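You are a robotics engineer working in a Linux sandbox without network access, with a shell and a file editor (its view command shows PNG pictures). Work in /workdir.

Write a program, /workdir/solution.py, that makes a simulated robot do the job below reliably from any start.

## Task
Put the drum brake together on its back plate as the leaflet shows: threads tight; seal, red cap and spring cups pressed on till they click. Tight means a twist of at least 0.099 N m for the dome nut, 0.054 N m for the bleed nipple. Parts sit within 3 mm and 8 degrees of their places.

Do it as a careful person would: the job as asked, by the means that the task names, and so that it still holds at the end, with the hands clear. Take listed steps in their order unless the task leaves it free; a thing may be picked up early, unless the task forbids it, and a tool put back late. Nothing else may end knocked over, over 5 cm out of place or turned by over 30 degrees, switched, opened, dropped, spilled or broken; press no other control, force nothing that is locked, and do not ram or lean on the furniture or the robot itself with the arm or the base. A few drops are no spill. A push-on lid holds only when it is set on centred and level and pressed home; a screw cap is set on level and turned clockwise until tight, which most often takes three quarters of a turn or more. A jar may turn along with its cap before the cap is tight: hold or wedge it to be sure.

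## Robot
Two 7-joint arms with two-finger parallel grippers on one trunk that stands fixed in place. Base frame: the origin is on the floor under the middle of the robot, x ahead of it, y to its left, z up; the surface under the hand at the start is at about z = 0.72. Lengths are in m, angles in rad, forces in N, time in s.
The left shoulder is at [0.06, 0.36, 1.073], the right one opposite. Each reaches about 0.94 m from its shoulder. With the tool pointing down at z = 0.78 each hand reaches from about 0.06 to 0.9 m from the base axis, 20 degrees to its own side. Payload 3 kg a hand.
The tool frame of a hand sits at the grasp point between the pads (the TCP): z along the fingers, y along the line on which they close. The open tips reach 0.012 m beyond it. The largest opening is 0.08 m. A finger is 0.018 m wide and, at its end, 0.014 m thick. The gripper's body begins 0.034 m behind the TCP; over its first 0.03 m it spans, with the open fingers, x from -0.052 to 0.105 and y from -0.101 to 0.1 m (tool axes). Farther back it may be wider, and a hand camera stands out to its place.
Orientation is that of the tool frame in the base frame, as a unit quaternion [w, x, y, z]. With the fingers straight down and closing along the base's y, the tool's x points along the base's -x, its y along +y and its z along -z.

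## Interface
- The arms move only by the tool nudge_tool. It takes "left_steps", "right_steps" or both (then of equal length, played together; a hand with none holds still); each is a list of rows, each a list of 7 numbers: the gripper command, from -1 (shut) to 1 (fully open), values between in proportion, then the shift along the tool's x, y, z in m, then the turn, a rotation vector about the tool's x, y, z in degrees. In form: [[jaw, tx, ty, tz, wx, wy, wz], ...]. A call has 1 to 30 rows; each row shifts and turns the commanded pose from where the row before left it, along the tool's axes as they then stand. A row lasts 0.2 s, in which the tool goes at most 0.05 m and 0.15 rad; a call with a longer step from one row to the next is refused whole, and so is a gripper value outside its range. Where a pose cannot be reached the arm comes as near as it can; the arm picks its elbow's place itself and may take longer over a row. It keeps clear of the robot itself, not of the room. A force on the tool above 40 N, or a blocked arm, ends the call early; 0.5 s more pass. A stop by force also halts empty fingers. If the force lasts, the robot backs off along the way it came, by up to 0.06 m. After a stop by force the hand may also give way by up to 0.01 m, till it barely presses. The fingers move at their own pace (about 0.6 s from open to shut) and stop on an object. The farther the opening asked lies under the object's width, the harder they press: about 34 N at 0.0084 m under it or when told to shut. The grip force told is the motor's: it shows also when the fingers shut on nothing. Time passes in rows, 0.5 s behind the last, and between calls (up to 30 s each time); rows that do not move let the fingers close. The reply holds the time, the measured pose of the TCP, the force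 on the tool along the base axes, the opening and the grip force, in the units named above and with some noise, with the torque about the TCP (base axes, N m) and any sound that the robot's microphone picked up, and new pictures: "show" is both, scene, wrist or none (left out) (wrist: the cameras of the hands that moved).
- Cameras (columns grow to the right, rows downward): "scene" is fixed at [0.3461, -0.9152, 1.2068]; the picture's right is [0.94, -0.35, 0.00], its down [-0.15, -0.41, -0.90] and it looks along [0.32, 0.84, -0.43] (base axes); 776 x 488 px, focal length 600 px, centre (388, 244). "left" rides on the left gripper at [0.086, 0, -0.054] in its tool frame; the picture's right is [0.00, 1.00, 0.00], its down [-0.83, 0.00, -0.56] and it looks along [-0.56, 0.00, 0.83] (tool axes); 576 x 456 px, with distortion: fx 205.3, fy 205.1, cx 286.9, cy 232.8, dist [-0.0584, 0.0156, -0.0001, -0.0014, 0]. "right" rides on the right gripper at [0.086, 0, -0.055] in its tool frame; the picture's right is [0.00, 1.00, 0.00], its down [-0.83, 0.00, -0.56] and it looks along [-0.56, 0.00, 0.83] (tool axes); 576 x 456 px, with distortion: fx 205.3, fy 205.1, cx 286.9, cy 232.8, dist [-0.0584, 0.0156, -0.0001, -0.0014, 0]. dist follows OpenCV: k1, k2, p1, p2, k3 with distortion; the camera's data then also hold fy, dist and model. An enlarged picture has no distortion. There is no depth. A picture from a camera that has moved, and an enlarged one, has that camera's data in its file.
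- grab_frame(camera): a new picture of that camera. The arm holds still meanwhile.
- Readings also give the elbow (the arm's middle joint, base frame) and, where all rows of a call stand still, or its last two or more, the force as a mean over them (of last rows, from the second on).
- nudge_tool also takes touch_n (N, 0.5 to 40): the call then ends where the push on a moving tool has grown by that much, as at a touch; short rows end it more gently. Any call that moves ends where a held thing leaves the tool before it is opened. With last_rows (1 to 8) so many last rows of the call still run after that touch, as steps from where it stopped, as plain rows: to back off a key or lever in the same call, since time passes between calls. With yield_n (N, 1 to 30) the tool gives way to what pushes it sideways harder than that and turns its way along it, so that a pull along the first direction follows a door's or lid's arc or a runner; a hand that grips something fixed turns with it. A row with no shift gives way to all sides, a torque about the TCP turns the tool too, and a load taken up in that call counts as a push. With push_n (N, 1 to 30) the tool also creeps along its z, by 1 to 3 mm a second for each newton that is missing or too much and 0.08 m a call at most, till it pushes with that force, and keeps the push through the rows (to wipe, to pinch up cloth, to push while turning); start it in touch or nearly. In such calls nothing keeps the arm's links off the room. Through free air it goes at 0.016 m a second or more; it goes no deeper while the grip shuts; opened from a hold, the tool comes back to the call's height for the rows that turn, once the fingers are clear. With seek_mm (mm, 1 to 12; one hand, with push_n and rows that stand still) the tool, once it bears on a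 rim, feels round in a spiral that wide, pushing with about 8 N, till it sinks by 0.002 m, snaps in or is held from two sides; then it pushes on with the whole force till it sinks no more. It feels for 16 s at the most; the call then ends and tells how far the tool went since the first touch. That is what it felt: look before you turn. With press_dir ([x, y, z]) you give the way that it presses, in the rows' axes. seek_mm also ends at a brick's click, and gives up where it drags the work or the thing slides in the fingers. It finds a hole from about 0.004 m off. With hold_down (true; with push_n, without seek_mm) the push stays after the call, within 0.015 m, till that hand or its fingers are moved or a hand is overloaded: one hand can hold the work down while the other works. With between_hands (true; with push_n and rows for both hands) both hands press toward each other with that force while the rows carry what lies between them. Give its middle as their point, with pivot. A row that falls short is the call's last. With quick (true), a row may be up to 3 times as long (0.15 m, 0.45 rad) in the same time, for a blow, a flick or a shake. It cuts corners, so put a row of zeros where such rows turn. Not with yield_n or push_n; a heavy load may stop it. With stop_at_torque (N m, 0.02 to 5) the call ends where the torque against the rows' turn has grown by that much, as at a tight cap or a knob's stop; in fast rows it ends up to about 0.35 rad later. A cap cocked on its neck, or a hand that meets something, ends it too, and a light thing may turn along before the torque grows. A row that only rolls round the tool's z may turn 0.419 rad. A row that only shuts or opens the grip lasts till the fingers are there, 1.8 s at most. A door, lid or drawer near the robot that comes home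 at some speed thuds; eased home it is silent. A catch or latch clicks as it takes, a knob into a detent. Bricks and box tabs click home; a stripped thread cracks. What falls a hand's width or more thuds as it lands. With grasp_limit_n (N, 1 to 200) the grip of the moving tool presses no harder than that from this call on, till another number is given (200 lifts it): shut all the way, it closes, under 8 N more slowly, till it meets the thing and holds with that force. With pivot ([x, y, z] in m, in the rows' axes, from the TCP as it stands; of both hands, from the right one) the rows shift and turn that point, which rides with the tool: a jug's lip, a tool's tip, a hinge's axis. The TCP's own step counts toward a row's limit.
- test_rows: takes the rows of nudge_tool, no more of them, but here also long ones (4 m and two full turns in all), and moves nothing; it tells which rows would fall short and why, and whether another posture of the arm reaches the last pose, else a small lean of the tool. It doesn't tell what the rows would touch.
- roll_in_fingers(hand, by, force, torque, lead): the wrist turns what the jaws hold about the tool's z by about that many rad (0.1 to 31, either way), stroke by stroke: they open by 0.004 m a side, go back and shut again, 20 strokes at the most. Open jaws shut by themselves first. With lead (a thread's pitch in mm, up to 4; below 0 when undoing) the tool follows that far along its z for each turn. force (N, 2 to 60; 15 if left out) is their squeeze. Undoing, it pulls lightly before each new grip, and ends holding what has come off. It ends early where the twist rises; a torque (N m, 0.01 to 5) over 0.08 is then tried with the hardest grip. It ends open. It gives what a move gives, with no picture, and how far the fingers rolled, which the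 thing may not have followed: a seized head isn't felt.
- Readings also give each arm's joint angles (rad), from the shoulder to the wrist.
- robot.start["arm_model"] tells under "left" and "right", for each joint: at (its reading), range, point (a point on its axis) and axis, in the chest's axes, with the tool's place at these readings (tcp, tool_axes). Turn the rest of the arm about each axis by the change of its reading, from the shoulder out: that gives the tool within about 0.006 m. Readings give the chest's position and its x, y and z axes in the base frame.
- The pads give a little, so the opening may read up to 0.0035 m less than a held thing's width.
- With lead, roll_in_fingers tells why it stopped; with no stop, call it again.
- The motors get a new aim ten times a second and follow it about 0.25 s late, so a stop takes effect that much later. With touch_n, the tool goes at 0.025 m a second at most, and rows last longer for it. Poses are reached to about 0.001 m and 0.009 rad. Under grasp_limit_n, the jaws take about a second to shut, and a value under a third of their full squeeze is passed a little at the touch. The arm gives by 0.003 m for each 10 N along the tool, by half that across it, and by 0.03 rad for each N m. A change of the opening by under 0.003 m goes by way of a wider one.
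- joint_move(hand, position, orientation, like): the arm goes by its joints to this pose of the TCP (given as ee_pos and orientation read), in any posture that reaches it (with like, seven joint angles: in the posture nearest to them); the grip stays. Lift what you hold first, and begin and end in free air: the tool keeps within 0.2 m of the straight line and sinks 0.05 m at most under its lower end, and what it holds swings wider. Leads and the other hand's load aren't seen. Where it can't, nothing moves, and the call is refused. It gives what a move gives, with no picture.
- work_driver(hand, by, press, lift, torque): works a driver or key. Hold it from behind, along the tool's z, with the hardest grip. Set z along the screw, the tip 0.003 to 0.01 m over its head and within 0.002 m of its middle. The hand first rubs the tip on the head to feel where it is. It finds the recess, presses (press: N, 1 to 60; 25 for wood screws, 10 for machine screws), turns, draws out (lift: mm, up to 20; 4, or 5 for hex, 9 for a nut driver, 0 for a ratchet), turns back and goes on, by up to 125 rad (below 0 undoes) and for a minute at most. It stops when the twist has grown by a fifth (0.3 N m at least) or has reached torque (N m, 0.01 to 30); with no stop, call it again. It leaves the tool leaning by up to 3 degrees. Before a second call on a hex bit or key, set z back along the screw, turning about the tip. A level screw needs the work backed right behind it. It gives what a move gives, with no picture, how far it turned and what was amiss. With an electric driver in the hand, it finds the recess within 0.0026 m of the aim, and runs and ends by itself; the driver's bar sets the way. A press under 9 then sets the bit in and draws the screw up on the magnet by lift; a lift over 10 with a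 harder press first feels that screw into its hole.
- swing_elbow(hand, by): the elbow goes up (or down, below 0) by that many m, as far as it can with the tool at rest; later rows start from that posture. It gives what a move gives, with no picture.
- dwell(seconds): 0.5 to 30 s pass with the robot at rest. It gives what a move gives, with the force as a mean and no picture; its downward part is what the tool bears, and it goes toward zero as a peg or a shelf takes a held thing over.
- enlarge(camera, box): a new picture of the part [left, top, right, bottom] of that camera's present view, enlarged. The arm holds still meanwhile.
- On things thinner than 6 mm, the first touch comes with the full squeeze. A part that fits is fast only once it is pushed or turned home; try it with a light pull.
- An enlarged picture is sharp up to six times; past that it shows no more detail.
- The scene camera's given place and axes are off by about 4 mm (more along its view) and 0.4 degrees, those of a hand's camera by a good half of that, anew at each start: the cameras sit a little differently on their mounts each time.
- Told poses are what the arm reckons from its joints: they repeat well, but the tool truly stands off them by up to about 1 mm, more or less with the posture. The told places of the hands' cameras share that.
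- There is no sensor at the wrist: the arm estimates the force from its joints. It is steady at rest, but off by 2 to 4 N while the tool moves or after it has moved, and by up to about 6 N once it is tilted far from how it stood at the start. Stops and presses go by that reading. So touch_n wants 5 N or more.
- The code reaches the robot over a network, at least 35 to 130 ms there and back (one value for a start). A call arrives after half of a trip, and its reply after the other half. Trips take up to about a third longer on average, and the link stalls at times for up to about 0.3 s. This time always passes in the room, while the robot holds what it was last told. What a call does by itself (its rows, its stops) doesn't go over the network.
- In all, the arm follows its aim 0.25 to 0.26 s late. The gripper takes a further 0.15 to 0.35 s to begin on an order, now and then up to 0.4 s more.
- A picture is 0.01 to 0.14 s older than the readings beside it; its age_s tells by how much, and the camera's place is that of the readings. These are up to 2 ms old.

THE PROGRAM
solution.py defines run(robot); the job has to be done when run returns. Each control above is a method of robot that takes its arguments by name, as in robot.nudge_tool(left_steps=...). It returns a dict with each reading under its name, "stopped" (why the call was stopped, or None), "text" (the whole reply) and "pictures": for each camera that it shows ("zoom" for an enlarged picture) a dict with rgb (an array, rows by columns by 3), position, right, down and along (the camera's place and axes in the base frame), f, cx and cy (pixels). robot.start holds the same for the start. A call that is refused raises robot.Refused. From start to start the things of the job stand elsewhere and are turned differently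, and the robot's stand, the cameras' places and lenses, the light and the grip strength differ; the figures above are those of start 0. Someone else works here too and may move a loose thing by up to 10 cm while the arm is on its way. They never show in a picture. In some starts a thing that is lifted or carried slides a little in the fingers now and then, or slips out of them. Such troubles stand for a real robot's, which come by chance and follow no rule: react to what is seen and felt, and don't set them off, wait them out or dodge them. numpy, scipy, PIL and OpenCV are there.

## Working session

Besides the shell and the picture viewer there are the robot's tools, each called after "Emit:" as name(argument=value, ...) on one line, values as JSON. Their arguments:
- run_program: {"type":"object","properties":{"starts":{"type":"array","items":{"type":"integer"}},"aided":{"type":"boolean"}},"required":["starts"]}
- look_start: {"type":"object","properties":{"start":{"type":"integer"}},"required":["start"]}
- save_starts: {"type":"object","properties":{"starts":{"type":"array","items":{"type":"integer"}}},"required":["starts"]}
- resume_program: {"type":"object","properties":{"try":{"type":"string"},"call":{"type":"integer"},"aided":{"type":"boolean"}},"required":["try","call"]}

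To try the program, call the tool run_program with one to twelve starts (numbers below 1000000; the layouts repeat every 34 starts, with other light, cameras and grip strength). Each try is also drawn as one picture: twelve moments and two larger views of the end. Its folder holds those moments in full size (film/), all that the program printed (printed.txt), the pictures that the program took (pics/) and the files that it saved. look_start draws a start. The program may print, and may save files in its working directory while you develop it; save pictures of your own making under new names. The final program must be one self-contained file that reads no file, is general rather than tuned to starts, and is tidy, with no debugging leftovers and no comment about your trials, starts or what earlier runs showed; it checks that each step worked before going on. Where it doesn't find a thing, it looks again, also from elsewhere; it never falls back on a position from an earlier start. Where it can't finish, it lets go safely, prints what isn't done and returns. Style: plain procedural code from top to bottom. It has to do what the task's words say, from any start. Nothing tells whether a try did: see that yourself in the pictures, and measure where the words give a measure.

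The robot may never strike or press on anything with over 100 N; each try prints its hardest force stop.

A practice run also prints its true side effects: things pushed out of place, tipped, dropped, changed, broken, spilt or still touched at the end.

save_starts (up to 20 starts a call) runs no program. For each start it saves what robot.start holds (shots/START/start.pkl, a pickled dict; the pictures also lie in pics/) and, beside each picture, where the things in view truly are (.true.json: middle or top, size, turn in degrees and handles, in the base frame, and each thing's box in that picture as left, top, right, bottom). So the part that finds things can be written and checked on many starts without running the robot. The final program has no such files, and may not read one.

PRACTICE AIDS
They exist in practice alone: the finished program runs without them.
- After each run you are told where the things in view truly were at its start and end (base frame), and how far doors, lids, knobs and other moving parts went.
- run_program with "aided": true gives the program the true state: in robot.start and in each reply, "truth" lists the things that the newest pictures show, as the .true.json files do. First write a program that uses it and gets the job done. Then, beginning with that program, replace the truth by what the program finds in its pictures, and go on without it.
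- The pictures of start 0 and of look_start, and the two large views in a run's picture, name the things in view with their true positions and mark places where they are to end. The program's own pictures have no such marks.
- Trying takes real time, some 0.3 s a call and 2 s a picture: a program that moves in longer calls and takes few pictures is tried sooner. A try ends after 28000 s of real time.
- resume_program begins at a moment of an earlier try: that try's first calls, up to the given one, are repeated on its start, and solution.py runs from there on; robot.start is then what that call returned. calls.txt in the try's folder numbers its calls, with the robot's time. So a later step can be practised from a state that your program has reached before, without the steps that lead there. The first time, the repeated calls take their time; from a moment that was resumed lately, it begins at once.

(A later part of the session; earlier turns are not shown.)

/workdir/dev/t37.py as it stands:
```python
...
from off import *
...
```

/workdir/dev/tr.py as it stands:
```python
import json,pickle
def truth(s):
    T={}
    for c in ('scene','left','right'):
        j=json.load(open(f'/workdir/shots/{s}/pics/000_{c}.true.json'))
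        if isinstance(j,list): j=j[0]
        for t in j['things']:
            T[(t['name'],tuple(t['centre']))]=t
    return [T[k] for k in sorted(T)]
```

```bash
cd /workdir/dev; cat src/h_handle* src/i_fit* src/k_run*
```

```text
# ---------------------------------------------------------------- picking up and setting down


def note_attempt(job, hand, thing, pose):
    job.attempt = SimpleNamespace(hand=hand, thing=thing, pose=pose)


def grip(job, thing, goals, **wishes):
    """Looks at the thing from close by and shuts the fingers on it, so that it can be taken to a goal."""
    hands = HANDS
    for _ in range(4):
        _, hold = best_hold(job, thing, thing.pose, goals, hands=hands, **wishes)
        if hold is None:
            lose(thing, "cannot be taken hold of")
        hand, hands, before = hold.hand, [hold.hand], thing.pose
        note_attempt(job, hand, thing, hold.pose)
        set_jaws(job, hand, hold.wide)
        travel(job, hand, raised(job, hand, shift(z=16) @ hold.pose, min(top_of(thing), hold.pose[2, 3]) + 8))
        if not sight(job, hand, thing):
            lose(thing)
        step = step_between(before, thing.pose)
        if length(step[:3]) < 2.5 and length(step[3:]) < 4:
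            break
    goal = thing.pose @ hold.twin @ inverse(hold.place)
    home_in(job, hand, shift(z=tool(job, hand)[2, 3] - goal[2, 3] - 5) @ goal)
    if descend(job, hand, tool(job, hand)[2, 3] - goal[2, 3], 2.5, 8)["stopped"]:
        if tool(job, hand)[2, 3] > goal[2, 3] + 2.5:
            raise Setback(f"the fingers met something on their way to the {thing.kind.name}")
        ascend(job, hand, 0.7)
    set_jaws(job, hand, hold.shut)
    if not -3 < opening(job, hand) - hold.width < 2.5:
        raise Setback(f"the grip on the {thing.kind.name} is not right")
    hold.pose, centred = tool(job, hand), hold.place[1, 3]
    hold.gripped = hold.place = inverse(hold.pose) @ thing.pose @ hold.twin
    hold.place[1, 3] = centred
    return hold


def take(job, thing, goals):
    job.held = grip(job, thing, goals)
    ascend(job, job.held.hand, 22, 4)
    check_held(job, look_held(job))


def look_held(job):
    held = job.held
    return look(job, held.hand, (tool(job, held.hand) @ held.place)[:3, 3], 2 * held.thing.body["radius"] + 26)


def check_held(job, view):
    held = job.held
    if opening(job, held.hand) < held.width - 3:
        job.held = None
        lose(held.thing, "has slipped out")
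    if not held.shut and not sight_held(job, view):
        lose(held.thing, "has shifted in the fingers")


def release(job):
    held, job.held = job.held, None
    held.thing.pose = tool(job, held.hand) @ held.place
    set_jaws(job, held.hand, held.width + 6)


def put_back(job):
    """Returns the held thing to where it was taken from."""
    held = job.held
    travel(job, held.hand, shift(z=25) @ held.pose)
    home_in(job, held.hand, shift(z=15) @ held.pose)
    descend(job, held.hand, tool(job, held.hand)[2, 3] - held.pose[2, 3], 1.5, 5)
    release(job)


def height_over(job, goal):
    return (tool(job, job.held.hand) @ job.held.place)[2, 3] - goal[2, 3]


def choose_goal(job, goals):
    """The goal that suits the thing best as it now sits in the fingers."""
    held = job.held
    _, goal = landing(job, held, [shift(z=2) @ goal for goal in goals], 8)
    if goal is None:
        lose(held.thing, "cannot be set down as it is held")
    goal = shift(z=-2) @ goal
    note_attempt(job, held.hand, held.thing, goal @ inverse(held.place))
    return goal


def set_down(job, goals):
    hand, thing = job.held.hand, job.held.thing
    goal = choose_goal(job, goals)
    travel(job, hand, shift(z=14) @ goal @ inverse(job.held.place))
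    check_held(job, look_held(job))
    home_in(job, hand, shift(z=8) @ goal @ inverse(job.held.place))
    descend(job, hand, height_over(job, goal) + 2.5, 1, 5)
    release(job)
    ascend(job, hand, 30)
    thing.pose = lowered(thing.body, at_rest(thing.kind, thing.pose))
    if not sight(job, hand, thing):
        lose(thing)


def upright_hand(job, position):
    """The hand for upright work at this place: the one in use, unless the other reaches it better."""
    return max(HANDS, key=lambda hand: min(slack(hand, posed(position, 0)), 25) + (hand == job.busy))


def touch_top(job, thing, width, way=(0, 0)):
    """Sets the fingertips on the top of a thing, turned so that they are free to go that way."""
    middle = np.r_[thing.pose[:2, 3], top_of(thing) + TIP]
    hand, points = upright_hand(job, middle), obstacles(job, middle, thing)
    poses = [posed(middle, heading, (0, lean, 0)) for heading in range(0, 360, 15) for lean in (0, -15, 15, -30)]
    costs = [strain(hand, pose, 8) + shunned(job, hand, pose)
             + sum(cramped(room(shift(*spot, -1) @ pose, points, width, width)) for spot in ((0, 0), way)) for pose in poses]
    if min(costs) == np.inf:
        lose(thing, "cannot be got at")
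    pose = poses[np.argmin(costs)]
    note_attempt(job, hand, thing, pose)
    set_jaws(job, hand, width)
    travel(job, hand, shift(z=9) @ pose)
    home_in(job, hand, shift(z=2) @ pose)
    descend(job, hand, 6, 0.7, 5)


def draw_out(job, thing):
    """Drags a thing that lies too close to something toward free space."""
    here = thing.pose[:2, 3]
    points = obstacles(job, thing.pose[:3, 3], thing)
    walls = cKDTree(np.r_[points[points[:, 2] > thing.pose[2, 3] - 3, :2], [here + (200, 0)]])
    way = max(circle(24), key=lambda way: walls.query(here + np.outer((0.3, 0.6, 1), way))[0].sum() - way[0] / 4)
    touch_top(job, thing, 0, way)
    glide(job, job.busy, shift(*way) @ tool(job, job.busy), 1.5)
    ascend(job, job.busy, 20, 3)
    thing.pose, thing.missing = shift(*way * 0.7) @ thing.pose, True
    find(job, thing, [])


def free_spots(job, thing, shun):
    """A few roomy places on the table that both arms reach, the best first."""
    points = np.concatenate([shun, *(cloud[:, :2] for cloud in clouds(job, thing))])
    spots = np.array([(x, y) for x in range(390, 740, 15) for y in range(-420, 421, 15)], float)
    space = cKDTree(points).query(spots)[0] - thing.body["radius"]
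    stretch = np.hypot(spots[:, 0] - 60, abs(spots[:, 1]) + 360)
    costs = np.where(space > 12, np.maximum(stretch - 680, 0) / 3 - np.minimum(space, 70), np.inf)
    costs += np.linalg.norm(spots - thing.pose[:2, 3], axis=1) / 40
    chosen = []
    while len(chosen) < 3 and costs.min() < np.inf:
        chosen.append(spots[costs.argmin()])
        costs[np.linalg.norm(spots - chosen[-1], axis=1) < 90] = np.inf
    return chosen


def standings(kind, spot, rest, yaws=range(0, 360, 30)):
    return [lowered(kind.body, shift(*spot) @ turn(z=yaw) @ rest) for yaw in yaws]


def ways_to_leave(kind, spot, index, tipped, yaws=range(0, 360, 30)):
    """Poses for letting go of a part at this spot; a stout one may be left tipped, to fall into its rest."""
    tilts = (10, 22) if tipped and len(kind.twins) > 2 and kind.body is not NIPPLE else (0,)
    return [pose @ twin for tilt in tilts for pose in standings(kind, spot, turn(x=tilt) @ kind.rests[index], yaws)
            for twin in kind.twins[::2 if len(kind.twins) > 6 else 1]]


def onward_cost(job, thing, start, goals, index):
    """The cost of getting the thing from this rest to a goal, or else to the next handier rest."""
    cost, _ = best_hold(job, thing, start, goals)
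    if cost == np.inf and index and thing.body is not SHOE:
        cost = 40 + best_hold(job, thing, start, ways_to_leave(thing.kind, start[:2, 3], index - 1, True))[0]
    return cost


def restand(job, thing, goals=(), limit=np.inf, shun=np.empty((0, 2))):
    """Moves the thing to a free spot, from where a goal costs less than the limit; tells whether there was one."""
    kind = thing.kind
    present = nearest_rest(kind, thing.pose)[0]
    for index, spot in product([present] if kind.body is SHOE else range(present + 1), free_spots(job, thing, shun)):
        places = ways_to_leave(kind, spot, index, index < present)
        if goals and best_hold(job, thing, thing.pose, places)[1]:
            costs = np.array([onward_cost(job, thing, start, goals, index)
                              for start in standings(kind, spot, kind.rests[index])])
            yaws = 30 * np.flatnonzero(costs < min(limit, costs.min() + 4))
            places = ways_to_leave(kind, spot, index, index < present, yaws)
        if places and best_hold(job, thing, thing.pose, places)[1]:
            take(job, thing, places)
            set_down(job, places)
            return True
    return False


def fetch(job, thing, goals):
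    """Picks the thing up so that it can go to a goal, after setting it down in handier ways if need be."""
    for _ in range(4):
        cost, hold = best_hold(job, thing, thing.pose, goals)
        if cost < 14 or not restand(job, thing, goals, cost - 2):
            if hold:
                break
            draw_out(job, thing)
    take(job, thing, goals)

# ---------------------------------------------------------------- fitting a part

SEATED = 1.8


def seat_goals(job, kind, seat):
    """The poses in which the part may be let go at its seat; a thread is let go as soon as it is set on."""
    pose = shift(z=kind.entry - 1 if kind.torque else 0) @ seat_pose(job, kind, seat)
    return [pose @ twin for twin in kind.twins]


def line_up(job, seat):
    """Brings the held part just over its seat by sight, and returns its pose at the seat."""
    held = job.held
    hand, kind = held.hand, held.thing.kind
    twin = inverse(seat_goals(job, kind, seat)[0]) @ choose_goal(job, seat_goals(job, kind, seat))
    for _ in range(4):
        hover = shift(z=kind.entry + 11) @ seat_pose(job, kind, seat) @ twin @ inverse(held.place)
        travel(job, hand, hover)
        views = [look_held(job), look_plate(job, hand)]
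        check_held(job, views[0])
        if not sight_plate(job, views):
            lose(job.plate)
        for mate in mates(job, kind):
            sight_seated(job, mate, views)
        goal = seat_pose(job, kind, seat) @ twin
        error = step_between(hover, shift(z=kind.entry + 11) @ goal @ inverse(held.place))
        if length(error[:3]) < 2.5 and length(error[3:]) < 3:
            break
    home_in(job, hand, shift(z=kind.entry + 1) @ goal @ inverse(held.place))
    return goal


def set_on(job, seat):
    """Lowers the held part on to its seat, feels for the way in where it catches, and lets go."""
    hand, kind = job.held.hand, job.held.thing.kind
    goal = line_up(job, seat)
    job.clicked = False
    descend(job, hand, height_over(job, goal) + 3, 1, 6)
    if not kind.torque and not job.clicked and (kind.click or height_over(job, goal) > SEATED):
        press(job, hand, 10 if kind.click else 7)
    if not kind.torque and not job.clicked and height_over(job, goal) > 2:
        press(job, hand, 8, seek_mm=4)
    for force in (15, 20) if kind.click else () if kind.torque else (12,):
        if not job.clicked and (kind.click or height_over(job, goal) > SEATED):
            press(job, hand, force)
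    if not kind.torque and not job.clicked and height_over(job, goal) > 4:
        raise Setback(f"the {kind.name} does not go in")
    release(job)


def press_with_tips(job, thing):
    """Presses a part from above with the fingertips till it clicks."""
    touch_top(job, thing, max(0, 2 * thing.body["points"][:, 0].max() - 14))
    for force in 12, 20, 28:
        if not job.clicked:
            press(job, job.busy, force)
    if not job.clicked:
        raise Setback(f"the {thing.kind.name} does not click")


def twist(job, hand):
    return attitude(hand, tool(job, hand))[2]


def roll(job, hand, angle, pace, pitch=0.0, **options):
    """Rolls the tool clockwise about its own axis, along a thread of that pitch."""
    count = int(np.ceil(abs(angle) / pace))
    row = 0, 0, pitch * angle / 360 / count / 1000, 0, 0, angle / count
    return play(job, hand, [row] * count, **options)


def stroke(job, hand, kind):
    """Turns the gripped hexagon as far as the wrist goes; tells whether it is so tight that it forces the jaws apart."""
    least, small_steps = opening(job, hand), 0
    for _ in range(40):
        if small_steps:
            roll(job, hand, 7, 3.5)
            small_steps -= 1
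        elif twist(job, hand) > -70:
            reply = roll(job, hand, twist(job, hand) + 85, 8, kind.pitch, stop_at_torque=1.6 * kind.torque)
            small_steps = 4 * bool(reply["stopped"])
        else:
            break
        least = min(least, opening(job, hand))
        if opening(job, hand) > least + 0.5:
            return True
    return False


def screw_in(job, thing, seat):
    """Turns a part that is set on its thread till it is tight, with a grip that gives way at well over that twist."""
    kind, hand = thing.kind, upright_hand(job, thing.pose[:3, 3])
    grasp = min(kind.grasps, key=lambda grasp: grasp.cost + grasp.pose[2, 2])
    squeeze = 2.6 * kind.torque / (grasp.width / 1000 / np.sqrt(3))
    upright = shift(*thing.pose[:3, 3]) @ turn(z=bearing(thing.pose[:3, 0]))
    start = min((upright @ twin @ grasp.pose for twin in kind.twins), key=lambda pose: abs(attitude(hand, pose)[2] - 100))
    note_attempt(job, hand, thing, start)
    set_jaws(job, hand, grasp.width + 10)
    travel(job, hand, shift(z=20) @ start)
    home_in(job, hand, shift(z=12) @ start)
    descend(job, hand, tool(job, hand)[2, 3] - start[2, 3], 2, 8)
    home = seat_pose(job, kind, seat)[2, 3]
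    to_go, sunk = max(thing.pose[2, 3] - home, 0), 0.0
    for _ in range(16):
        set_jaws(job, hand, 0, squeeze)
        if not -2 < opening(job, hand) - grasp.width < 3:
            raise Setback(f"the grip on the {kind.name} is not right")
        before = twist(job, hand)
        tight = stroke(job, hand, kind)
        set_jaws(job, hand, grasp.width + 10)
        if tight:
            thing.pose = shift(*start[:2, 3], home) @ turn(z=bearing(tool(job, hand)[:3, 0]))
            return
        sunk = min(sunk + kind.pitch * (before - twist(job, hand)) / 360, to_go)
        roll(job, hand, -60 * max(round((100 - twist(job, hand)) / 60), 1), 15)
        error = start[:3, 3] - sunk * UP - tool(job, hand)[:3, 3]
        if length(error) > 0.6:
            glide(job, hand, shift(*error * 0.7) @ tool(job, hand))
    raise Setback(f"the {kind.name} does not get tight")


def install(job, thing, seat):
    kind = thing.kind
    height = kind.entry + 1.5 if kind.torque or kind.click else SEATED
    if not on_seat(job, thing, seat, height):
        fetch(job, thing, seat_goals(job, kind, seat))
        set_on(job, seat)
        check_seat(job, thing, seat, height)
    if kind.torque:
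        screw_in(job, thing, seat)
        check_seat(job, thing, seat, SEATED)
    if kind.click and not job.clicked:
        press_with_tips(job, thing)
        thing.pose = seat_pose(job, kind, seat)
        check_seat(job, thing, seat, SEATED)
    thing.seat = inverse(job.plate.pose) @ thing.pose

# ---------------------------------------------------------------- the job


def drag_target(job):
    """Where to slide the plate so that both arms reach it, and the small things that are in the way."""
    here = job.plate.pose[:2, 3]
    trees = [(thing, cKDTree(carry(thing.pose, thing.body["cloud"])[:, :2])) for thing in others(job, job.plate)
             if thing.seat is None]
    ways = np.array([(x, y) for x in range(-260, 21, 10) for y in range(-150, 151, 10)], float)
    paths = here + ways[:, None] * np.linspace(0.1, 1, 10)[:, None]
    stretch = np.sort([np.linalg.norm(here + ways - (60, 360 * side), axis=1) for side in (-1, 1)], axis=0)
    costs = np.maximum(stretch - 685, 0).T @ (3, 0.6) + np.linalg.norm(ways, axis=1) / 6 + 10 * ways.any(1)
    blocking = []
    for thing, tree in trees:
        keep = min(PLATE_RADIUS + 14, tree.query(here)[0] - 1)
        blocking.append((tree.query(paths)[0] < keep).any(1) & ways.any(1))
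        costs += blocking[-1] * (25 if thing.kind.seats else 1e6)
    best = costs.argmin()
    return here + ways[best], [thing for (thing, _), blocks in zip(trees, blocking) if blocks[best]]


def bring_plate(job):
    """Slides the plate by its boss to where the arms can work on it upright."""
    plate = job.plate
    for _ in range(8):
        target, blockers = drag_target(job)
        way = np.r_[target - plate.pose[:2, 3], 0]
        if length(way) < 15:
            return
        if blockers:
            lane = np.concatenate([circle(radius, plate.pose[:2, 3] + way[:2] * share)
                                   for share in np.linspace(0, 1, 12) for radius in (30, 60, 90, PLATE_RADIUS + 30)])
            if not restand(job, blockers[0], shun=lane):
                return
            continue
        hold = grip(job, plate, [shift(*way) @ plate.pose], spare=10,
                    suits=lambda pose: abs(pose[:3, 1] @ unit(way)) > 0.6)
        way[:2] = target - plate.pose[:2, 3]
        glide(job, hold.hand, shift(*way) @ tool(job, hold.hand), 6)
        move_plate(job, shift(*((tool(job, hold.hand) @ hold.place)[:2, 3] - plate.pose[:2, 3])) @ plate.pose)
        set_jaws(job, hold.hand, hold.wide)
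        ascend(job, hold.hand, 45)
        if not sight(job, hold.hand, plate):
            lose(plate)


def get_ready(job):
    for hand in HANDS:
        job.busy = None
        for heading in 0, 40, -40:
            travel(job, hand, parking(hand) @ turn(z=heading))
            if calibrate(job, hand):
                break


def fit_part(job, kind, seat):
    """Fits the loose part of this kind that is nearest to the seat and, where that matters, lies the right way up."""
    goal = job.plate.pose @ seat
    things = [thing for thing in loose(job, kind) if len(kind.twins) > 1 or thing.pose[2, 2] * seat[2, 2] > 0]
    if not things:
        raise Setback(f"no {kind.name} lies the right way up")
    install(job, min(things, key=lambda thing: length(thing.pose[:3, 3] - goal[:3, 3])), seat)


def free_hand(job):
    """Puts back what the hand holds, lets go and draws the hand up."""
    if job.held:
        put_back(job)
    else:
        set_jaws(job, job.busy, opening(job, job.busy) + 6)
    ascend(job, job.busy, 40)


def recover(job):
    """After a setback: frees the hand and finds again what may have moved."""
    attempt, job.attempt = job.attempt, None
    if attempt and not any(thing.missing for thing in job.things):
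        job.failures.append(attempt)
        attempt.thing.missing = True
    free_hand(job)
    for thing in job.things:
        if thing.missing and thing.pose is not None:
            find(job, thing, [])


def persist(job, step, tries):
    """Does a step, recovering from setbacks; tells whether it got done."""
    job.attempt, job.clicked = None, False
    for attempt in range(tries):
        try:
            if attempt:
                recover(job)
            step(job)
            return True
        except Setback as setback:
            print(f"Setback: {setback}.")
    return False


def retire(job):
    if job.held or job.attempt:
        free_hand(job)
    travel(job, job.busy, parking(job.busy))


def run(robot):
    things = [SimpleNamespace(kind=kind, body=kind.body, pose=None, seat=None, missing=True)
              for kind in SEARCH_ORDER for _ in kind.seats or [None]]
    job = SimpleNamespace(robot=robot, now=dict(robot.start), jaw=dict(left=1, right=1), busy=None, held=None,
                          camera=dict(left=CAMERA, right=CAMERA), white={}, things=things, plate=things[0], failures=[])
    to_fit = [(kind, seat) for kind in STEPS for seat in kind.seats]
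    if persist(job, get_ready, 2) and persist(job, survey, 2):
        persist(job, bring_plate, 6)
        while to_fit and persist(job, partial(fit_part, kind=to_fit[0][0], seat=to_fit[0][1]), 7):
            to_fit.pop(0)
    persist(job, retire, 2)
    print("Not done: " + ", ".join(kind.name for kind, _ in to_fit) + "." if to_fit else "The brake is put together.")
```

```bash
cd /workdir/dev; cat lg.sh lc.sh hook.py build.py; ls ../runs | tail -20; sh lg.sh 022 | cut -c1-200 | head -120
```

```text
for d in /workdir/runs/$1_start*; do echo "--- ${d##*/}"; grep '^##' $d/log.txt | cut -c4-${2:-120} | sed 's/^== \(.* \)\?\([a-z]*\) \[.*\] \[c/==\2[/; s/Setback: the //; s/ \[c/[/' | tr '\n' ' ' ; echo; done
# lc.sh run from to : compact log between calls
awk -v a=$2 -v b=$3 '/^c[0-9]/{n=substr($1,2)+0} n>=a&&n<=b' /workdir/runs/$1/log.txt | sed 's/right_steps/r/;s/left_steps/l/;s/nudge //;s/grasp_limit_n=200/jaw/;s/the force on the tool changed by as much as was asked.*/touch/;s/the torque grew.*/torque/;s/  */ /g;s/\[ /[/g;s/ \]/]/g;s/ [0-9.]*s$//' | cut -c1-${4:-170}

# ======== dev hook
import pickle as _pk, time as _tm, sys as _sys, re as _re
np.set_printoptions(precision=2,suppress=True,linewidth=200)
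_log=open('log.txt','w'); _n=[0]; _seen=[]; _J=[None]
def _say(*a):
    _print(*a,file=_log,flush=True)
_print=print
def print(*a,**k):
    _say('##',*[round(float(x),2) if isinstance(x,float) else x for x in a],f'[c{_n[0]}]')
    if str(a[0]).startswith(('Not done','The brake')): _print(*a)
def _state(job):
    return [(t.kind.name,t.pose,t.seat is not None,t.missing) for t in job.things]
_order=order
def order(job,control,**k):
    _J[0]=job; t=_tm.time(); err=None
    try: r=_order(job,control,**k)
    except Setback as e:
        if 'refused' in str(e):
            _say('REFUSED',control,repr(e)[:300]); raise
        err=e; r=job.now
    _n[0]+=1
    h=k.get('hand') or k.get('camera') or ('left' if 'left_steps' in k else 'right' if 'right_steps' in k else job.busy)
    if control not in('enlarge','grab_frame') and h in HANDS:
        o={a:(b if not a.endswith('steps') else len(b)) for a,b in k.items() if a not in('press_dir','hand')}
        extra=[l for l in r['text'].split('\n') if not _re.match(r'(left|right)(_| joints allow)|time:|chest',l)]
        _say(f'c{_n[0]} t{r.get("time",0):.0f} {control[:5]}',' '.join(f'{a}={b:.3g}' if isinstance(b,float) else f'{a}={b}' for a,b in o.items()),tool(job,h)[:3,3],'F',np.array(job.now[h+'_force']).round(1),f'w{opening(job,h):.1f}',f'M{job.now[h+"_moment"][2]:.3f}' if 'stop_at_torque' in k or len(k.get(h+'_steps',[]))<3 else '',' | '.join(extra)[:330])
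    if err: raise err
    return r
_look=look
def look(job,hand,point,size):
    v=_look(job,hand,point,size); v['id']=_n[0]; _seen.append(_n[0])
    _pk.dump(dict({k:x for k,x in v.items() if k not in('image','screens')},tool=tool(job,hand),open=opening(job,hand),hand=hand,state=_state(job),white=dict(job.white),
                  things=[(t.kind.name,t.pose,t.seat is not None) for t in job.things if not t.missing]),open(f'v{_n[0]:04d}.pkl','wb'))
    return v
def _dump(**d):
    with open('fits.pkl','ab') as f: _pk.dump(d,f)
_refit=refit
def refit(job,thing,views,give,families,*a,**k):
    t=_tm.process_time(); pose,met=_refit(job,thing,views,give,families,*a,**k)
    _say(f'   fit {thing.kind.name} v{[v["id"] for v in views]} {_sys._getframe(1).f_code.co_name} met {met:.2f} step',step_between(thing.pose,pose),'at',pose[:3,3],f'{_tm.process_time()-t:.1f}s')
    _dump(name=thing.kind.name,ids=[v['id'] for v in views],before=thing.pose,pose=pose,met=met,by=_sys._getframe(1).f_code.co_name)
    return pose,met
_best_fit=best_fit
def best_fit(job,thing,starts,rise,views):
    t=_tm.process_time(); sure,pose=_best_fit(job,thing,starts,rise,views)
    _say(f'   exam {thing.kind.name} v{[v["id"] for v in views]} sure {sure:.2f} at',pose[:3,3].round(1),'up',pose[2,:3],f'{_tm.process_time()-t:.1f}s')
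    _dump(name=thing.kind.name,ids=[v['id'] for v in views],before=starts[0],starts=starts,rise=rise,pose=pose,met=sure,sure=sure,by='examine')
    return sure,pose
_persist=persist
def persist(job,step,tries):
    _pk.dump(dict(things=[(t.kind.name,t.pose,t.seat,t.missing) for t in job.things],camera=job.camera,white=job.white,jaw=job.jaw,busy=job.busy),open(f'st{_n[0]:04d}.pkl','wb'))
    return _persist(job,step,tries)
_find=find
def find(job,thing,charts):
    _find(job,thing,charts); _say('#> found',thing.kind.name,thing.pose[:3,3].round(1),'up',thing.pose[2,:3],f'[c{_n[0]}]')
    _dump(name=thing.kind.name,ids=[],pose=thing.pose,met=0,by='find',call=_n[0])
_calibrate=calibrate
def calibrate(job,hand):
    ok=_calibrate(job,hand); _say('calib',hand,ok,step_between(CAMERA,job.camera[hand])); return ok
_install=install
def install(job,thing,seat):
    print('==',thing.kind.name,thing.pose[:3,3].round()); return _install(job,thing,seat)
_restand=restand
def restand(job,thing,*a,**k):
    print('restand?',thing.kind.name); t=_tm.process_time(); r=_restand(job,thing,*a,**k); print('restood',r,f'{_tm.process_time()-t:.0f}s'); return r
_grip=grip
def grip(job,thing,goals,**k):
    h=_grip(job,thing,goals,**k); _say('   gripped',thing.kind.name,h.hand,'width',h.width,'att',*[np.round(x) for x in attitude(h.hand,h.pose)],'place',h.place[:3,3]); return h
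_draw_out=draw_out
def draw_out(job,thing):
    print('draw_out',thing.kind.name); return _draw_out(job,thing)
_run=run
def run(robot):
    try: _run(robot)
    except Exception:
        import traceback; _say('## CRASH',traceback.format_exc()); _print(traceback.format_exc()[-600:])
    _say('## end',f'cpu {_tm.process_time():.0f}s',f'sim {_J[0].now["time"]:.0f}s')
import sys,glob
s=''.join(open(f).read() for f in sorted(glob.glob('/workdir/dev/src/*.py')))
for x in sys.argv[1:]: s+=open(f'/workdir/dev/{x}.py').read()
open('/workdir/solution.py','w').write(s); compile(s,'solution','exec'); print(len(s.split('\n')),'lines')
020_start2
020_start4
020_start5
020_start7
021_start0
021_start14
021_start5
021_start7
022_start35
022_start36
022_start37
022_start40
022_start43
022_start44
022_start45
022_start46
022_start48
022_start51
022_start52
022_start53
--- 022_start35
==seal[170] ==cylinder[194] ==nipple[216] ==cap[295] ==shoe[320] ==shoe[343] ==link[364] ==nut[387] ==nut[498] ==strut[591] ==spring[613] ==spring[638] ==cup[660] ==cup[686] The brake is put together.
--- 022_start36
restand? dome nut[134] dome nut has slipped out.[145] restand? dome nut[162] restood True 2s[180] ==seal[192] ==cylinder[216] ==nipple[239] ==cap[375] ==shoe[399] ==shoe[422] ==link[444] anchor link h
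--- 022_start37

--- 022_start40

--- 022_start43
==seal[150] hub seal has slipped out.[161] ==seal[176] hub seal has slipped out.[189] ==seal[310] ==cylinder[319] wheel cylinder has slipped out.[330] ==cylinder[440] restand? wheel cylinder[440] rest
--- 022_start44
==seal[166] hub seal is not where it should be.[171] ==seal[190] ==cylinder[213] ==nipple[237] ==cap[363] ==shoe[388] ==shoe[411] ==link[433] ==nut[455] ==nut[585] ==strut[695] ==spring[718] ==spring[
--- 022_start45

--- 022_start46

--- 022_start48
restand? hub seal[156] restood True 1s[178] ==seal[204] ==cylinder[227] ==nipple[250] restand? bleed nipple[250] fingers met something on their way to the bleed nipple.[256] ==nipple[263] restand? ble
--- 022_start51
==seal[154] ==cylinder[176] ==nipple[197] ==cap[292] ==shoe[315] ==shoe[340] ==link[363] ==nut[388] restand? dome nut[388] restood True 3s[408] ==nut[485] restand? dome nut[485] restood False 1s[485] 
--- 022_start52

--- 022_start53
```

```bash
cd /workdir/dev; sh lg.sh 022 | fold -w 220; ls ../runs/022_start37 ../runs/022_start40 | head -20; grep -n "stopped" ../runs/022_start51/log.txt | grep -v "as was asked\|torque grew" | cut -c1-330
```

```text
--- 022_start35
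==seal[170] ==cylinder[194] ==nipple[216] ==cap[295] ==shoe[320] ==shoe[343] ==link[364] ==nut[387] ==nut[498] ==strut[591] ==spring[613] ==spring[638] ==cup[660] ==cup[686] The brake is put together.[710] end cpu 354s s
im 1608s 
--- 022_start36
restand? dome nut[134] dome nut has slipped out.[145] restand? dome nut[162] restood True 2s[180] ==seal[192] ==cylinder[216] ==nipple[239] ==cap[375] ==shoe[399] ==shoe[422] ==link[444] anchor link has slipped out.[456]
 ==link[470] ==nut[494] restand? dome nut[494] fingers met something on their way to the dome nut.[501] ==nut[508] restand? dome nut[508] fingers met something on their way to the dome nut.[514] ==nut[521] restand? dome 
nut[521] restood True 3s[542] ==nut[644] ==strut[756] ==spring[788] ==spring[816] steady spring is not on its seat.[837] ==spring[844] ==cup[844] ==cup[867] The brake is put together.[893] end cpu 382s sim 1988s 
--- 022_start37

--- 022_start40

--- 022_start43
==seal[150] hub seal has slipped out.[161] ==seal[176] hub seal has slipped out.[189] ==seal[310] ==cylinder[319] wheel cylinder has slipped out.[330] ==cylinder[440] restand? wheel cylinder[440] restood True 2s[459] ==n
ipple[487] ==cap[625] ==shoe[653] ==shoe[681] ==link[705] ==nut[728] ==nut[815] ==strut[915] ==spring[937] ==spring[965] ==cup[992] ==cup[1017] The brake is put together.[1043] end cpu 437s sim 2310s 
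--- 022_start44
==seal[166] hub seal is not where it should be.[171] ==seal[190] ==cylinder[213] ==nipple[237] ==cap[363] ==shoe[388] ==shoe[411] ==link[433] ==nut[455] ==nut[585] ==strut[695] ==spring[718] ==spring[739] ==cup[761] ==cu
p[786] The brake is put together.[810] end cpu 351s sim 1795s 
--- 022_start45

--- 022_start46

--- 022_start48
restand? hub seal[156] restood True 1s[178] ==seal[204] ==cylinder[227] ==nipple[250] restand? bleed nipple[250] fingers met something on their way to the bleed nipple.[256] ==nipple[263] restand? bleed nipple[263] resto
od False 4s[263] draw_out bleed nipple[263] restand? bleed nipple[276] restood True 7s[295] restand? bleed nipple[295] restood False 12s[295] ==cap[403] ==shoe[427] ==shoe[449] ==link[471] ==nut[495] ==nut[570] ==strut[6
47] ==spring[670] steady spring is not on its seat.[698] ==spring[718] ==spring[718] ==cup[748] ==cup[772] The brake is put together.[796] end cpu 412s sim 1812s 
--- 022_start51
==seal[154] ==cylinder[176] ==nipple[197] ==cap[292] ==shoe[315] ==shoe[340] ==link[363] ==nut[388] restand? dome nut[388] restood True 3s[408] ==nut[485] restand? dome nut[485] restood False 1s[485] draw_out dome nut[48
5] restand? dome nut[505] restood True 4s[523] ==strut[601] ==spring[627] ==spring[652] ==cup[676] ==cup[699] The brake is put together.[725] end cpu 367s sim 1717s 
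--- 022_start52

--- 022_start53

../runs/022_start37:
fits.pkl
log.txt
pics
printed.txt
solution.py
st0000.pkl
st0006.pkl
v0002.pkl
v0003.pkl
v0005.pkl
v0006.pkl
v0009.pkl
v0012.pkl
v0014.pkl
v0016.pkl
v0018.pkl
v0020.pkl
v0022.pkl
v0024.pkl
661:c623 t1542 nudge left_steps=1 grasp_limit_n=200 [646.  -52.5 782. ] F [-2.1 -0.2  2.1] w10.1 M0.030 stops so far: 1, the hardest at 40 N | stopped in row 1 (left hand): the force on the tool passed its limit at 40 N (the readings are from after the stop); the commanded pose is now the measured one
```

```bash
cd /workdir/dev; sh lc.sh 022_start51 598 628 230; echo; tail -3 ../runs/022_start37/log.txt | cut -c1-200; cat ../runs/022_start37/printed.txt | tail -3; for s in 40 45 46 52 53; do tail -1 ../runs/022_start$s/log.txt | cut -c1-100; tail -2 ../runs/022_start$s/printed.txt; done
```

```text
c598 t1499 r=1 jaw [582. 24. 778.4] F [1.4 1.7 -0.5] w24.4 M-0.030 
c599 t1501 r=5 [581.1 24.1 803.] F [-0.3 0.5 -2.2] w24.4 
 fit back plate v[600, 601] sight_plate met 0.70 step [0.32 0.1 -1.18 0.09 0.04 -0.21] at [630.4 -21.36 720.41]
 fit dome nut v[600] check_seat met 0.74 step [0.83 0.09 -1.07 0.15 -0.35 12.47] at [582.42 24.42 770.78]
## == adjuster strut [632. 120. 747.] [c601]
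c602 t1504 l=1 jaw [380. 500.1 1000.] F [0.5 -1.6 -1.3] w16.1 M0.100 
c603 t1510 r=23 [381.1 -500.5 999.] F [-1. 0.5 -1.7] w24.4 
c604 t1515 l=22 [629.7 118.8 779.6] F [2.6 -2.2 -0.6] w16.1 
 fit adjuster strut v[605] sight met 0.74 step [0.02 -0.46 -1.43 -1.47 0.86 -0.47] at [632.03 119.43 745.68]
c606 t1517 l=2 [630.5 119.1 777.4] F [-0.1 -1.3 -1.7] w16.1 M0.020 
c607 t1518 l=2 [630.8 119.4 775.1] F [1.2 -1.2 -1.1] w16.1 M0.110 
c608 t1520 l=5 touch_n=8 [631. 119.3 764.] F [0.2 -2.1 0.8] w16.0 
c609 t1521 l=1 jaw [630.9 119.4 764.1] F [0.9 -1.1 -0.4] w3.1 M0.060 
 gripped adjuster strut left width 4 att -90.0 [-5. 1. 0.] -23.0 place [-0.2 -0. 18.45]
c610 t1523 l=6 [630.7 119. 785.3] F [1.8 -1.2 -1.9] w3.1 
 fit adjuster strut v[611] sight_held met 0.75 step [0.01 -0. 0.7 -1.22 -0.08 -0.13] at [632.2 119.02 767.62]
 fit adjuster strut v[611] sight_held met 0.75 step [0.01 0.01 0.71 -1.22 -0.08 -0.13] at [632.2 119.04 767.62]
c612 t1527 l=14 [645.3 -51.5 801.3] F [0.1 -1.8 -1.4] w2.9 
 fit adjuster strut v[613] sight_held met 0.74 step [-0.06 0.03 -1.11 -3.57 -0.79 0.26] at [645.36 -51.41 781.74]
 fit adjuster strut v[613] sight_held met 0.74 step [-0.11 0.11 -1.03 -3.62 -0.84 0.28] at [645.31 -51.32 781.82]
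 fit back plate v[613, 614] sight_plate met 0.64 step [-0.28 0.02 0.92 0.09 0.4 -0.08] at [630.13 -21.33 721.33]
 fit brake shoe v[613, 614] sight_seated met 0.70 step [-0.46 0.26 -0.35 -0.16 0.34 -0.68] at [587.93 -40.2 757.18]
 fit brake shoe v[613, 614] sight_seated met 0.66 step [0.42 -0.06 -0.67 -0.25 -0.12 -0.13] at [669.34 2.86 756.9]
c615 t1531 l=8 [645.6 -52.6 804.] F [-0.7 -1.1 -0.5] w2.9 
 fit adjuster strut v[616] sight_held met 0.74 step [-0.14 0.04 -1.1 -3.72 -0.05 0.39] at [645.3 -51.52 784.49]
 fit adjuster strut v[616] sight_held met 0.73 step [-0.17 0.09 -1.04 -3.74 -0.06 0.39] at [645.27 -51.47 784.54]
 fit back plate v[616, 617] sight_plate met 0.61 step [-0.08 0.22 1.06 0.01 0.18 0.09] at [630.04 -21.11 722.38]
 fit brake shoe v[616, 617] sight_seated met 0.72 step [-0.14 -0.26 -0.19 -0.09 -0.13 0.26] at [587.85 -40.31 758.17]
 fit brake shoe v[616, 617] sight_seated met 0.71 step [-0.21 0.27 0. -0.16 -0.69 0.26] at [669.12 3.41 757.84]
c618 t1534 l=2 [645.3 -52.8 801.] F [0.6 -1.6 -1.8] w2.9 M0.010 
c619 t1535 l=2 [646.4 -52.1 797.7] F [1.5 -0.9 -0.9] w2.9 M-0.080 
c620 t1536 l=2 [646.5 -52.5 795.7] F [0.4 -1. -1.] w2.9 M-0.080 
c621 t1537 l=2 [646. -52.7 794.] F [1.1 -0.5 -1.7] w2.9 M-0.010 
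c622 t1541 l=13 touch_n=6 [646. -52.7 783.8] F [-0.5 -1.1 1.9] w2.9 
c623 t1542 l=1 jaw [646. -52.5 782.] F [-2.1 -0.2 2.1] w10.1 M0.030 stops so far: 1, the hardest at 40 N | stopped in row 1 (left hand): the force on the tool passed its limit at 40 N (the readings are from after the stop); the co
c624 t1544 l=1 [646.1 -52.4 782.1] F [-1.3 -1.1 0.2] w10.1 M-0.010 stops so far: 1, the hardest at 40 N
c625 t1546 l=5 [646.2 -52.2 807.4] F [1.8 -1.9 0.8] w10.1 stops so far: 1, the hardest at 40 N
 fit back plate v[626, 627] sight_plate met 0.62 step [0.11 0.22 -1.19 0.06 -0.13 0.04] at [630.15 -20.89 721.19]
 fit adjuster strut v[626] check_seat met 0.77 step [0.12 0.14 -0.5 -0.06 0.27 0.21] at [646.11 -51.34 763.84]
## == steady spring [500. -103. 727.] [c627]
c628 t1549 r=1 jaw [381.2 -500.4 999.] F [0.3 -0.5 -2.1] w24.4 M-0.060 stops so far: 1, the hardest at 40 N

c109 t338 nudge right_steps=16 [ 656.6 -113.4  816.9] F [-0.2  0.8  0.3] w80.1  
   exam dust cap v[108, 110] sure 0.79 at [ 669.3 -120.7  726.4] up [ 0. -0.  1.] 3.3s
#> found dust cap [ 669.3 -120.7  727. ] up [-0.  0.  1.] [c110]
#> found hub seal [ 495.1 -380.7  726. ] up [ 0. -0.  1.] [c96]
#> found dust cap [ 925.7 -346.1  727. ] up [0. 0. 1.] [c130]
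#> found spring cup [ 571.5 -391.7  738.7] up [ 0. -0.  1.] [c116]
#> found dust cap [746.1   1.6 727. ] up [0. 0. 1.] [c116]
#> found dust cap [836.3 -10.1 727. ] up [-0.  0.  1.] [c111]
```

```bash
cd /workdir/dev; sh lc.sh 022_start36 816 846 200; echo ------; sh lc.sh 022_start48 670 720 200
```

```text
c817 t1860 r=1 jaw [621.7 -86.5 801.3] F [0.8 1.6 -0.6] w25.2 M0.100 
c818 t1864 r=17 [768.8 -220.4 755.2] F [0.2 1.6 0.] w25.2 
 fit steady spring v[819] sight met 0.63 step [1.11 0.59 -0.22 -0.02 -0.16 -1.19] at [771.58 -219.49 726.7]
c820 t1866 r=2 [768.4 -221.2 752.7] F [-0.4 0.8 -0.2] w25.2 M0.100 
c821 t1867 r=2 [769.3 -220.2 750.2] F [1.2 1.7 0.5] w25.2 M0.130 
c822 t1869 r=6 touch_n=8 [769.6 -220.3 736.] F [0.3 1.6 0.7] w25.2 
c823 t1870 r=1 jaw [769.6 -220.3 735.8] F [0.5 1. 0.6] w12.2 M0.040 
 gripped steady spring right width 13 att 21.0 [0. -0. 0.] -35.0 place [-2.13 0. 9.11]
c824 t1872 r=6 [769. -220. 757.4] F [-0.5 1. -0.7] w12.2 
 fit steady spring v[825] sight_held met 0.63 step [0.14 0.16 -0.32 0.12 0.92 0.14] at [771.15 -219.08 747.98]
 fit steady spring v[825] sight_held met 0.65 step [0.55 0.31 -0.64 0.22 1.13 0.45] at [771.56 -218.94 747.66]
c826 t1877 r=17 [652.3 33.5 807.4] F [0. 1.1 0.8] w12.2 
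 fit steady spring v[827] sight_held met 0.71 step [-0.07 0.02 -0.12 -1.67 0.96 1.15] at [652.98 35.69 798.21]
 fit steady spring v[827] sight_held met 0.71 step [-0.05 0.08 -0.16 -1.75 0.97 1.56] at [653. 35.74 798.17]
 fit back plate v[827, 828] sight_plate met 0.59 step [0.43 0.56 0.81 0.47 -0.08 -0.03] at [637.51 -26.44 721.85]
c829 t1879 r=3 [652.6 35.8 804.6] F [-0.1 -0.4 -1.2] w12.2 
c830 t1880 r=2 [652.4 34.9 802.8] F [0.3 1.6 -0.9] w12.2 M-0.020 
c831 t1882 r=2 [653.5 35.7 799.9] F [0.8 -0.1 0.3] w12.2 M0.060 
c832 t1883 r=2 [653. 34.2 797.4] F [0.4 1.1 0.9] w12.2 M0.050 
c833 t1888 r=24 touch_n=6 [653.3 35.3 774.8] F [-0.4 0.4 3.3] w12.2 
c834 t1890 r=1 jaw [653.1 35.1 773.3] F [0.3 0.8 0.1] w19.2 M0.030 
c835 t1892 r=5 [653.2 34.7 798.7] F [0.5 0.1 -0.2] w19.2 
 fit back plate v[836, 837] sight_plate met 0.63 step [-0.05 -0.15 -0.21 -0.11 0.02 -0.02] at [637.47 -26.6 721.65]
 fit steady spring v[836] check_seat met 0.53 step [0.31 -0.49 -1.04 6.84 -0.69 1.71] at [654.4 37.23 764.58]
## Setback: the steady spring is not on its seat. [c837]
c838 t1894 r=1 jaw [653.2 34.8 798.6] F [0.2 0.2 -0.1] w25.2 M0.000 
c839 t1896 r=7 [653.3 34.9 838.4] F [0.7 1.2 -0.4] w25.2 
c840 t1897 r=1 jaw [653.2 34.9 838.5] F [0.4 0.5 -0.2] w79.6 M0.230 
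c841 t1901 r=16 [654.5 37.6 839.3] F [0.9 2.5 0.7] w79.6 
c843 t1906 r=16 [654.5 37.1 839.4] F [0.2 0.2 -0.2] w79.6 
 exam steady spring v[842, 844] sure 0.69 at [654.1 36.5 766.7] up [0.01 0. 1.]
#> found steady spring [654.1 36.5 766.7] up [-0. -0. 1.] [c844]
## == steady spring [654. 36. 767.] [c844]
## == spring cup [596. -332. 739.] [c844]
c845 t1910 r=1 jaw [654.5 37.1 839.4] F [0.4 0.3 -0.8] w29.9 M0.090 
c846 t1914 r=18 [596.7 -331.6 764.1] F [0.1 1. 0.3] w29.9 
 fit spring cup v[847] sight met 0.73 step [0.2 0.76 0.21 -0.08 0.09 0.72] at [595.8 -331.29 739.14]
------
c671 t1586 r=1 jaw [379.3 -499.6 999.9] F [2.4 2.5 0.] w24.4 M-0.100 
c672 t1593 l=30 [428.8 412.2 967.8] F [1.7 1.4 -2.] w10.2 
c673 t1596 l=10 [380.1 500.4 998.7] F [1.9 0.2 -0.7] w10.2 
c674 t1598 swing by=0.3 [379.5 500.4 998.6] F [1.5 0.4 0.] w10.2 M-0.020 left hand out of reach, approached as far as the arm can: row 1
c675 t1604 r=30 [525.7 208. 769.7] F [0.6 1.2 -1.1] w24.4 
c676 t1605 r=1 [525. 207.4 753.5] F [1.1 0.5 -0.2] w24.4 M0.010 
 fit steady spring v[677] sight met 0.58 step [-0.25 1.14 -0.54 -0.09 -0.14 -5.66] at [524.84 211.58 726.38]
c678 t1607 r=1 jaw [525.2 207.1 753.3] F [1. 1.8 0.5] w24.4 M-0.030 
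c679 t1610 r=12 [525.5 209.4 753.6] F [0.8 2.1 -2.3] w24.4 
 fit steady spring v[680] sight met 0.61 step [0.16 -0.1 -0.22 -1. -0.06 -2.46] at [525.01 211.48 726.7]
c681 t1612 r=2 [525. 209. 750.8] F [0. -0.3 -2.4] w24.4 M-0.010 
c682 t1613 r=2 [524.9 209.1 748.4] F [0.5 1. 0.4] w24.4 M-0.070 
c683 t1615 r=6 touch_n=8 [525. 208.8 736.] F [0.9 0.7 -0.6] w24.4 
c684 t1616 r=1 jaw [525. 208.6 735.7] F [2.3 1.8 -1.] w12.5 M-0.030 
 gripped steady spring right width 13 att 90.0 [0. 1. -0.] -6.0 place [-2.99 0. 8.96]
c685 t1618 r=6 [525.1 209.1 757.8] F [1.7 0.8 -3.2] w12.5 
 fit steady spring v[686] sight_held met 0.58 step [0.1 -0.51 0.28 1.17 0.29 0.77] at [525.26 211.47 749.09]
 fit steady spring v[686] sight_held met 0.78 step [0.07 -1.41 0.98 1.28 0.4 1.85] at [525.23 210.56 749.78]
c687 t1622 r=13 [613.4 108.7 805.9] F [0.7 0.2 -0.8] w12.5 
 fit steady spring v[688] sight_held met 0.61 step [0.07 -0.28 -0.01 0.36 0.3 0.62] at [613.7 111.24 796.88]
 fit steady spring v[688] sight_held met 0.69 step [0.02 -1.13 0.72 0.91 0.25 0.57] at [613.65 110.39 797.61]
 fit back plate v[688, 689] sight_plate met 0.52 step [-0.22 0.55 0.9 0.25 0.08 0.36] at [612.72 44.46 721.84]
c690 t1624 r=2 [614.2 108.3 802.9] F [-0.3 0.7 -1.9] w12.5 M0.070 
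c691 t1625 r=2 [613.8 108.3 800.5] F [-0.6 1.6 -0.2] w12.5 M-0.010 
c692 t1626 r=2 [613. 108.4 798.1] F [1. 0.6 -0.7] w12.5 M-0.110 
c693 t1627 r=2 [613. 108.7 796.7] F [1.5 0.2 -1.3] w12.5 M-0.060 
c694 t1633 r=24 touch_n=6 [614. 108.2 774.5] F [-0.9 0. 3.4] w12.5 
c695 t1635 r=1 jaw [614. 108.1 774.5] F [0. -0.2 0.1] w18.8 M-0.010 
c696 t1636 r=5 [613.9 108.3 797.4] F [0.3 -0.1 -2.6] w18.8 
 fit back plate v[697, 698] sight_plate met 0.51 step [0.47 -0.2 -0.21 -0.2 -0.04 -0.12] at [613.19 44.26 721.63]
 fit steady spring v[697] check_seat met 0.54 step [-0.05 -0.62 0.15 5.91 0.5 0.18] at [614.18 109.41 766.39]
## Setback: the steady spring is not on its seat. [c698]
c699 t1638 r=1 jaw [613.8 108.5 797.3] F [1.2 -0.2 -2.1] w24.8 M-0.090 
c700 t1641 r=7 [614.4 108.2 836.8] F [1.4 0.4 -3.2] w24.8 
c701 t1642 l=1 jaw [379.7 500. 998.7] F [1.3 0. -0.1] w79.9 M-0.080 
c702 t1648 r=24 [377.9 -498.9 1000.5] F [1.1 0.7 -1.9] w24.8 
c703 t1652 l=19 [614.9 109.1 841.5] F [0. 2.4 -1.] w79.9 
c704 t1654 swing by=0.3 [615.3 109. 841.3] F [0.3 0.2 -0.4] w79.9 M-0.010 left hand out of reach, approached as far as the arm can: row 1
c706 t1658 l=16 [614.4 110.3 840.6] F [0.8 -0.1 -1.2] w79.9 
c707 t1660 swing by=0.3 [613.9 109.8 841.1] F [0.5 -0.3 -0.4] w79.9 M-0.170 left hand out of reach, approached as far as the arm can: row 1
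 exam steady spring v[705, 708] sure 0.50 at [614. 109.9 766.3] up [-0. -0. 1.]
c709 t1665 l=8 [540.7 109.2 964.2] F [0.9 0.3 -0.2] w79.9 
c710 t1666 swing by=0.3 [540.7 108.9 964.4] F [-0.1 0.4 1.1] w79.9 M-0.060 left hand out of reach, approached as far as the arm can: row 1
c712 t1670 l=1 jaw [540.7 109.1 964.2] F [0.5 0.4 0.6] w79.9 M0.000 
c713 t1673 l=14 [628.6 109.2 839.3] F [0.1 1.1 1.5] w79.9 
c714 t1674 swing by=0.3 [628.5 108.8 839.7] F [0.8 0.8 -1.1] w79.9 M-0.080 left hand out of reach, approached as far as the arm can: row 1
c716 t1679 l=16 [629.2 109.7 838.] F [-1.1 0.6 -0.5] w79.9 
c717 t1680 swing by=0.3 [629.2 109.6 838.4] F [-0.5 1.2 -1.4] w79.9 M-0.050 left hand out of reach, approached as far as the arm can: row 1
 exam steady spring v[715, 718] sure 0.53 at [614.1 110. 767.1] up [-0. 0.01 1.]
#> found steady spring [614.1 110. 767.1] up [0. -0. 1.] [c718]
## == steady spring [614. 110. 767.] [c718]
## == steady spring [765. -162. 736.] [c718]
c719 t1686 r=1 jaw [377.9 -499.1 1000.3] F [1.5 0. -2.4] w24.8 M0.000 
c720 t1690 l=19 [379.7 500.1 1000.2] F [-1.1 -1.4 -2.] w79.9 
```

```bash
cd /workdir/dev; cat t37.py; cat off.py; cat t35.py; cat t31.py
```

```text
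import resource
rss('start')
from off import *
rss('import')
run='022_start35'; job=job_at(load(run,ids(run)[30])); ov,ch=tiles(run,job); rss('charts')
for k in SEARCH_ORDER:
    t=time.time(); shortlist(job,k,ch if k.seats else ov); rss(f'{k.name} {time.time()-t:.1f}s')
"""offline harness for new-style runs"""
import pickle,sys,glob,os,time
import numpy as np, cv2
from dv import load_src,overlay,sheet
from tr import truth
G=load_src(); globals().update({k:v for k,v in G.items() if not k.startswith('__')})
np.set_printoptions(precision=2,suppress=True,linewidth=170)
KIND={k.name:k for k in [BACK_PLATE]+BOARDS+STEPS}; NM={'back plate':'brake back plate'}
def load(run,i):
    v=pickle.load(open(f'/workdir/runs/{run}/v{i:04d}.pkl','rb')); v['image']=developed(v['rgb']); v['id']=i
    v['screens']=[(FINGER,v['tool']@turn(z=s)@shift(y=v['open']/2)) for s in (0,180)]; return v
def fits(run):
    out=[]
    if os.path.exists(f'/workdir/runs/{run}/fits.pkl'):
        with open(f'/workdir/runs/{run}/fits.pkl','rb') as f:
            while True:
                try: out.append(pickle.load(f))
                except EOFError: break
    return out
def ids(run): return sorted(int(f[-8:-4]) for f in glob.glob(f'/workdir/runs/{run}/v*.pkl'))
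def job_at(v):
    things=[SimpleNamespace(kind=KIND[n],body=KIND[n].body,pose=p,seat=None,missing=m) for n,p,s,m in v['state']]
    for t,(n,p,s,m) in zip(things,v['state']):
        if s: t.seat=inverse(things[0].pose)@p
    return SimpleNamespace(things=things,plate=things[0],held=None,white=v['white'],failures=[],busy=v['hand'])
def err(run,name,pose):
    T=truth(int(run.split('start')[1])%34); P=KIND[name].body['points']; mid=carry(pose,(P.min(0)+P.max(0))/2)
    es=[mid-np.array(t['centre'])*1e3 for t in T if t['name']==NM.get(name,name)]
    return min(es,key=length) if es else np.full(3,np.nan)
def tiles(run,job):
    vs=[load(run,i) for i in ids(run)[:40]]; k=[i for i,v in enumerate(vs) if v['white']][0]
    k=[i for i,v in enumerate(vs) if v['pose'][2,3]>1150][0]
    return [mapped(job,v,s,380) for v,s in zip(vs[k:k+3],OVERVIEWS)],[mapped(job,v,s,230) for v,s in zip(vs[k+3:k+18],TILES)]
def job_st(run,call):
    S=pickle.load(open(f'/workdir/runs/{run}/st{call:04d}.pkl','rb'))
    things=[SimpleNamespace(kind=KIND[n],body=KIND[n].body,pose=p,seat=s,missing=m) for n,p,s,m in S['things']]
    return SimpleNamespace(things=things,plate=things[0],held=None,white=S['white'],failures=[],busy=S['busy'])
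def plan_png(job,marks=(),out='/workdir/dev/m.png'):
    im=np.full((700,1200,3),255,np.uint8); P=lambda p:(int(600-p[1]),int(1000-p[0]))
    for t in job.things:
        if t.missing: continue
        for p in carry(t.pose,t.body['points']): cv2.circle(im,P(p),1,(0,0,0) if t.kind.seats else (160,160,160),-1)
    for m in marks: cv2.circle(im,P(m),6,(255,0,0),2)
    sheet([im],out,1)
from off import *
for a in sys.argv[1:]:
    s,i=a.split(':'); run='020_start'+s
    f=[f for f in fits(run) if f['by']=='examine' and f['ids'][0]==int(i)][0]
    views=[load(run,i) for i in f['ids']]; job=job_at(views[0]); th=[t for t in job.things if t.kind.name==f['name'] and t.missing][0]
    t=time.process_time(); sure,pose=best_fit(job,th,f['starts'],f['rise'],views)
    print(a,f['name'],f'{sure:.2f}',err(run,f['name'],pose),pose[2,:3],f'{time.process_time()-t:.1f}s')
from off import *
run,vid,name=sys.argv[1],int(sys.argv[2]),sys.argv[3]
job=job_at(load(run,vid)); ov,ch=tiles(run,job)
for k,g in enumerate(shortlist(job,KIND[name],ch)[:40]):
    p=grounded(KIND[name],g[0]); print(k,p[:3,3].round(),f'{g[0].score:.2f}',len(g),err(run,name,p).round(),p[2,:3].round(1))
```

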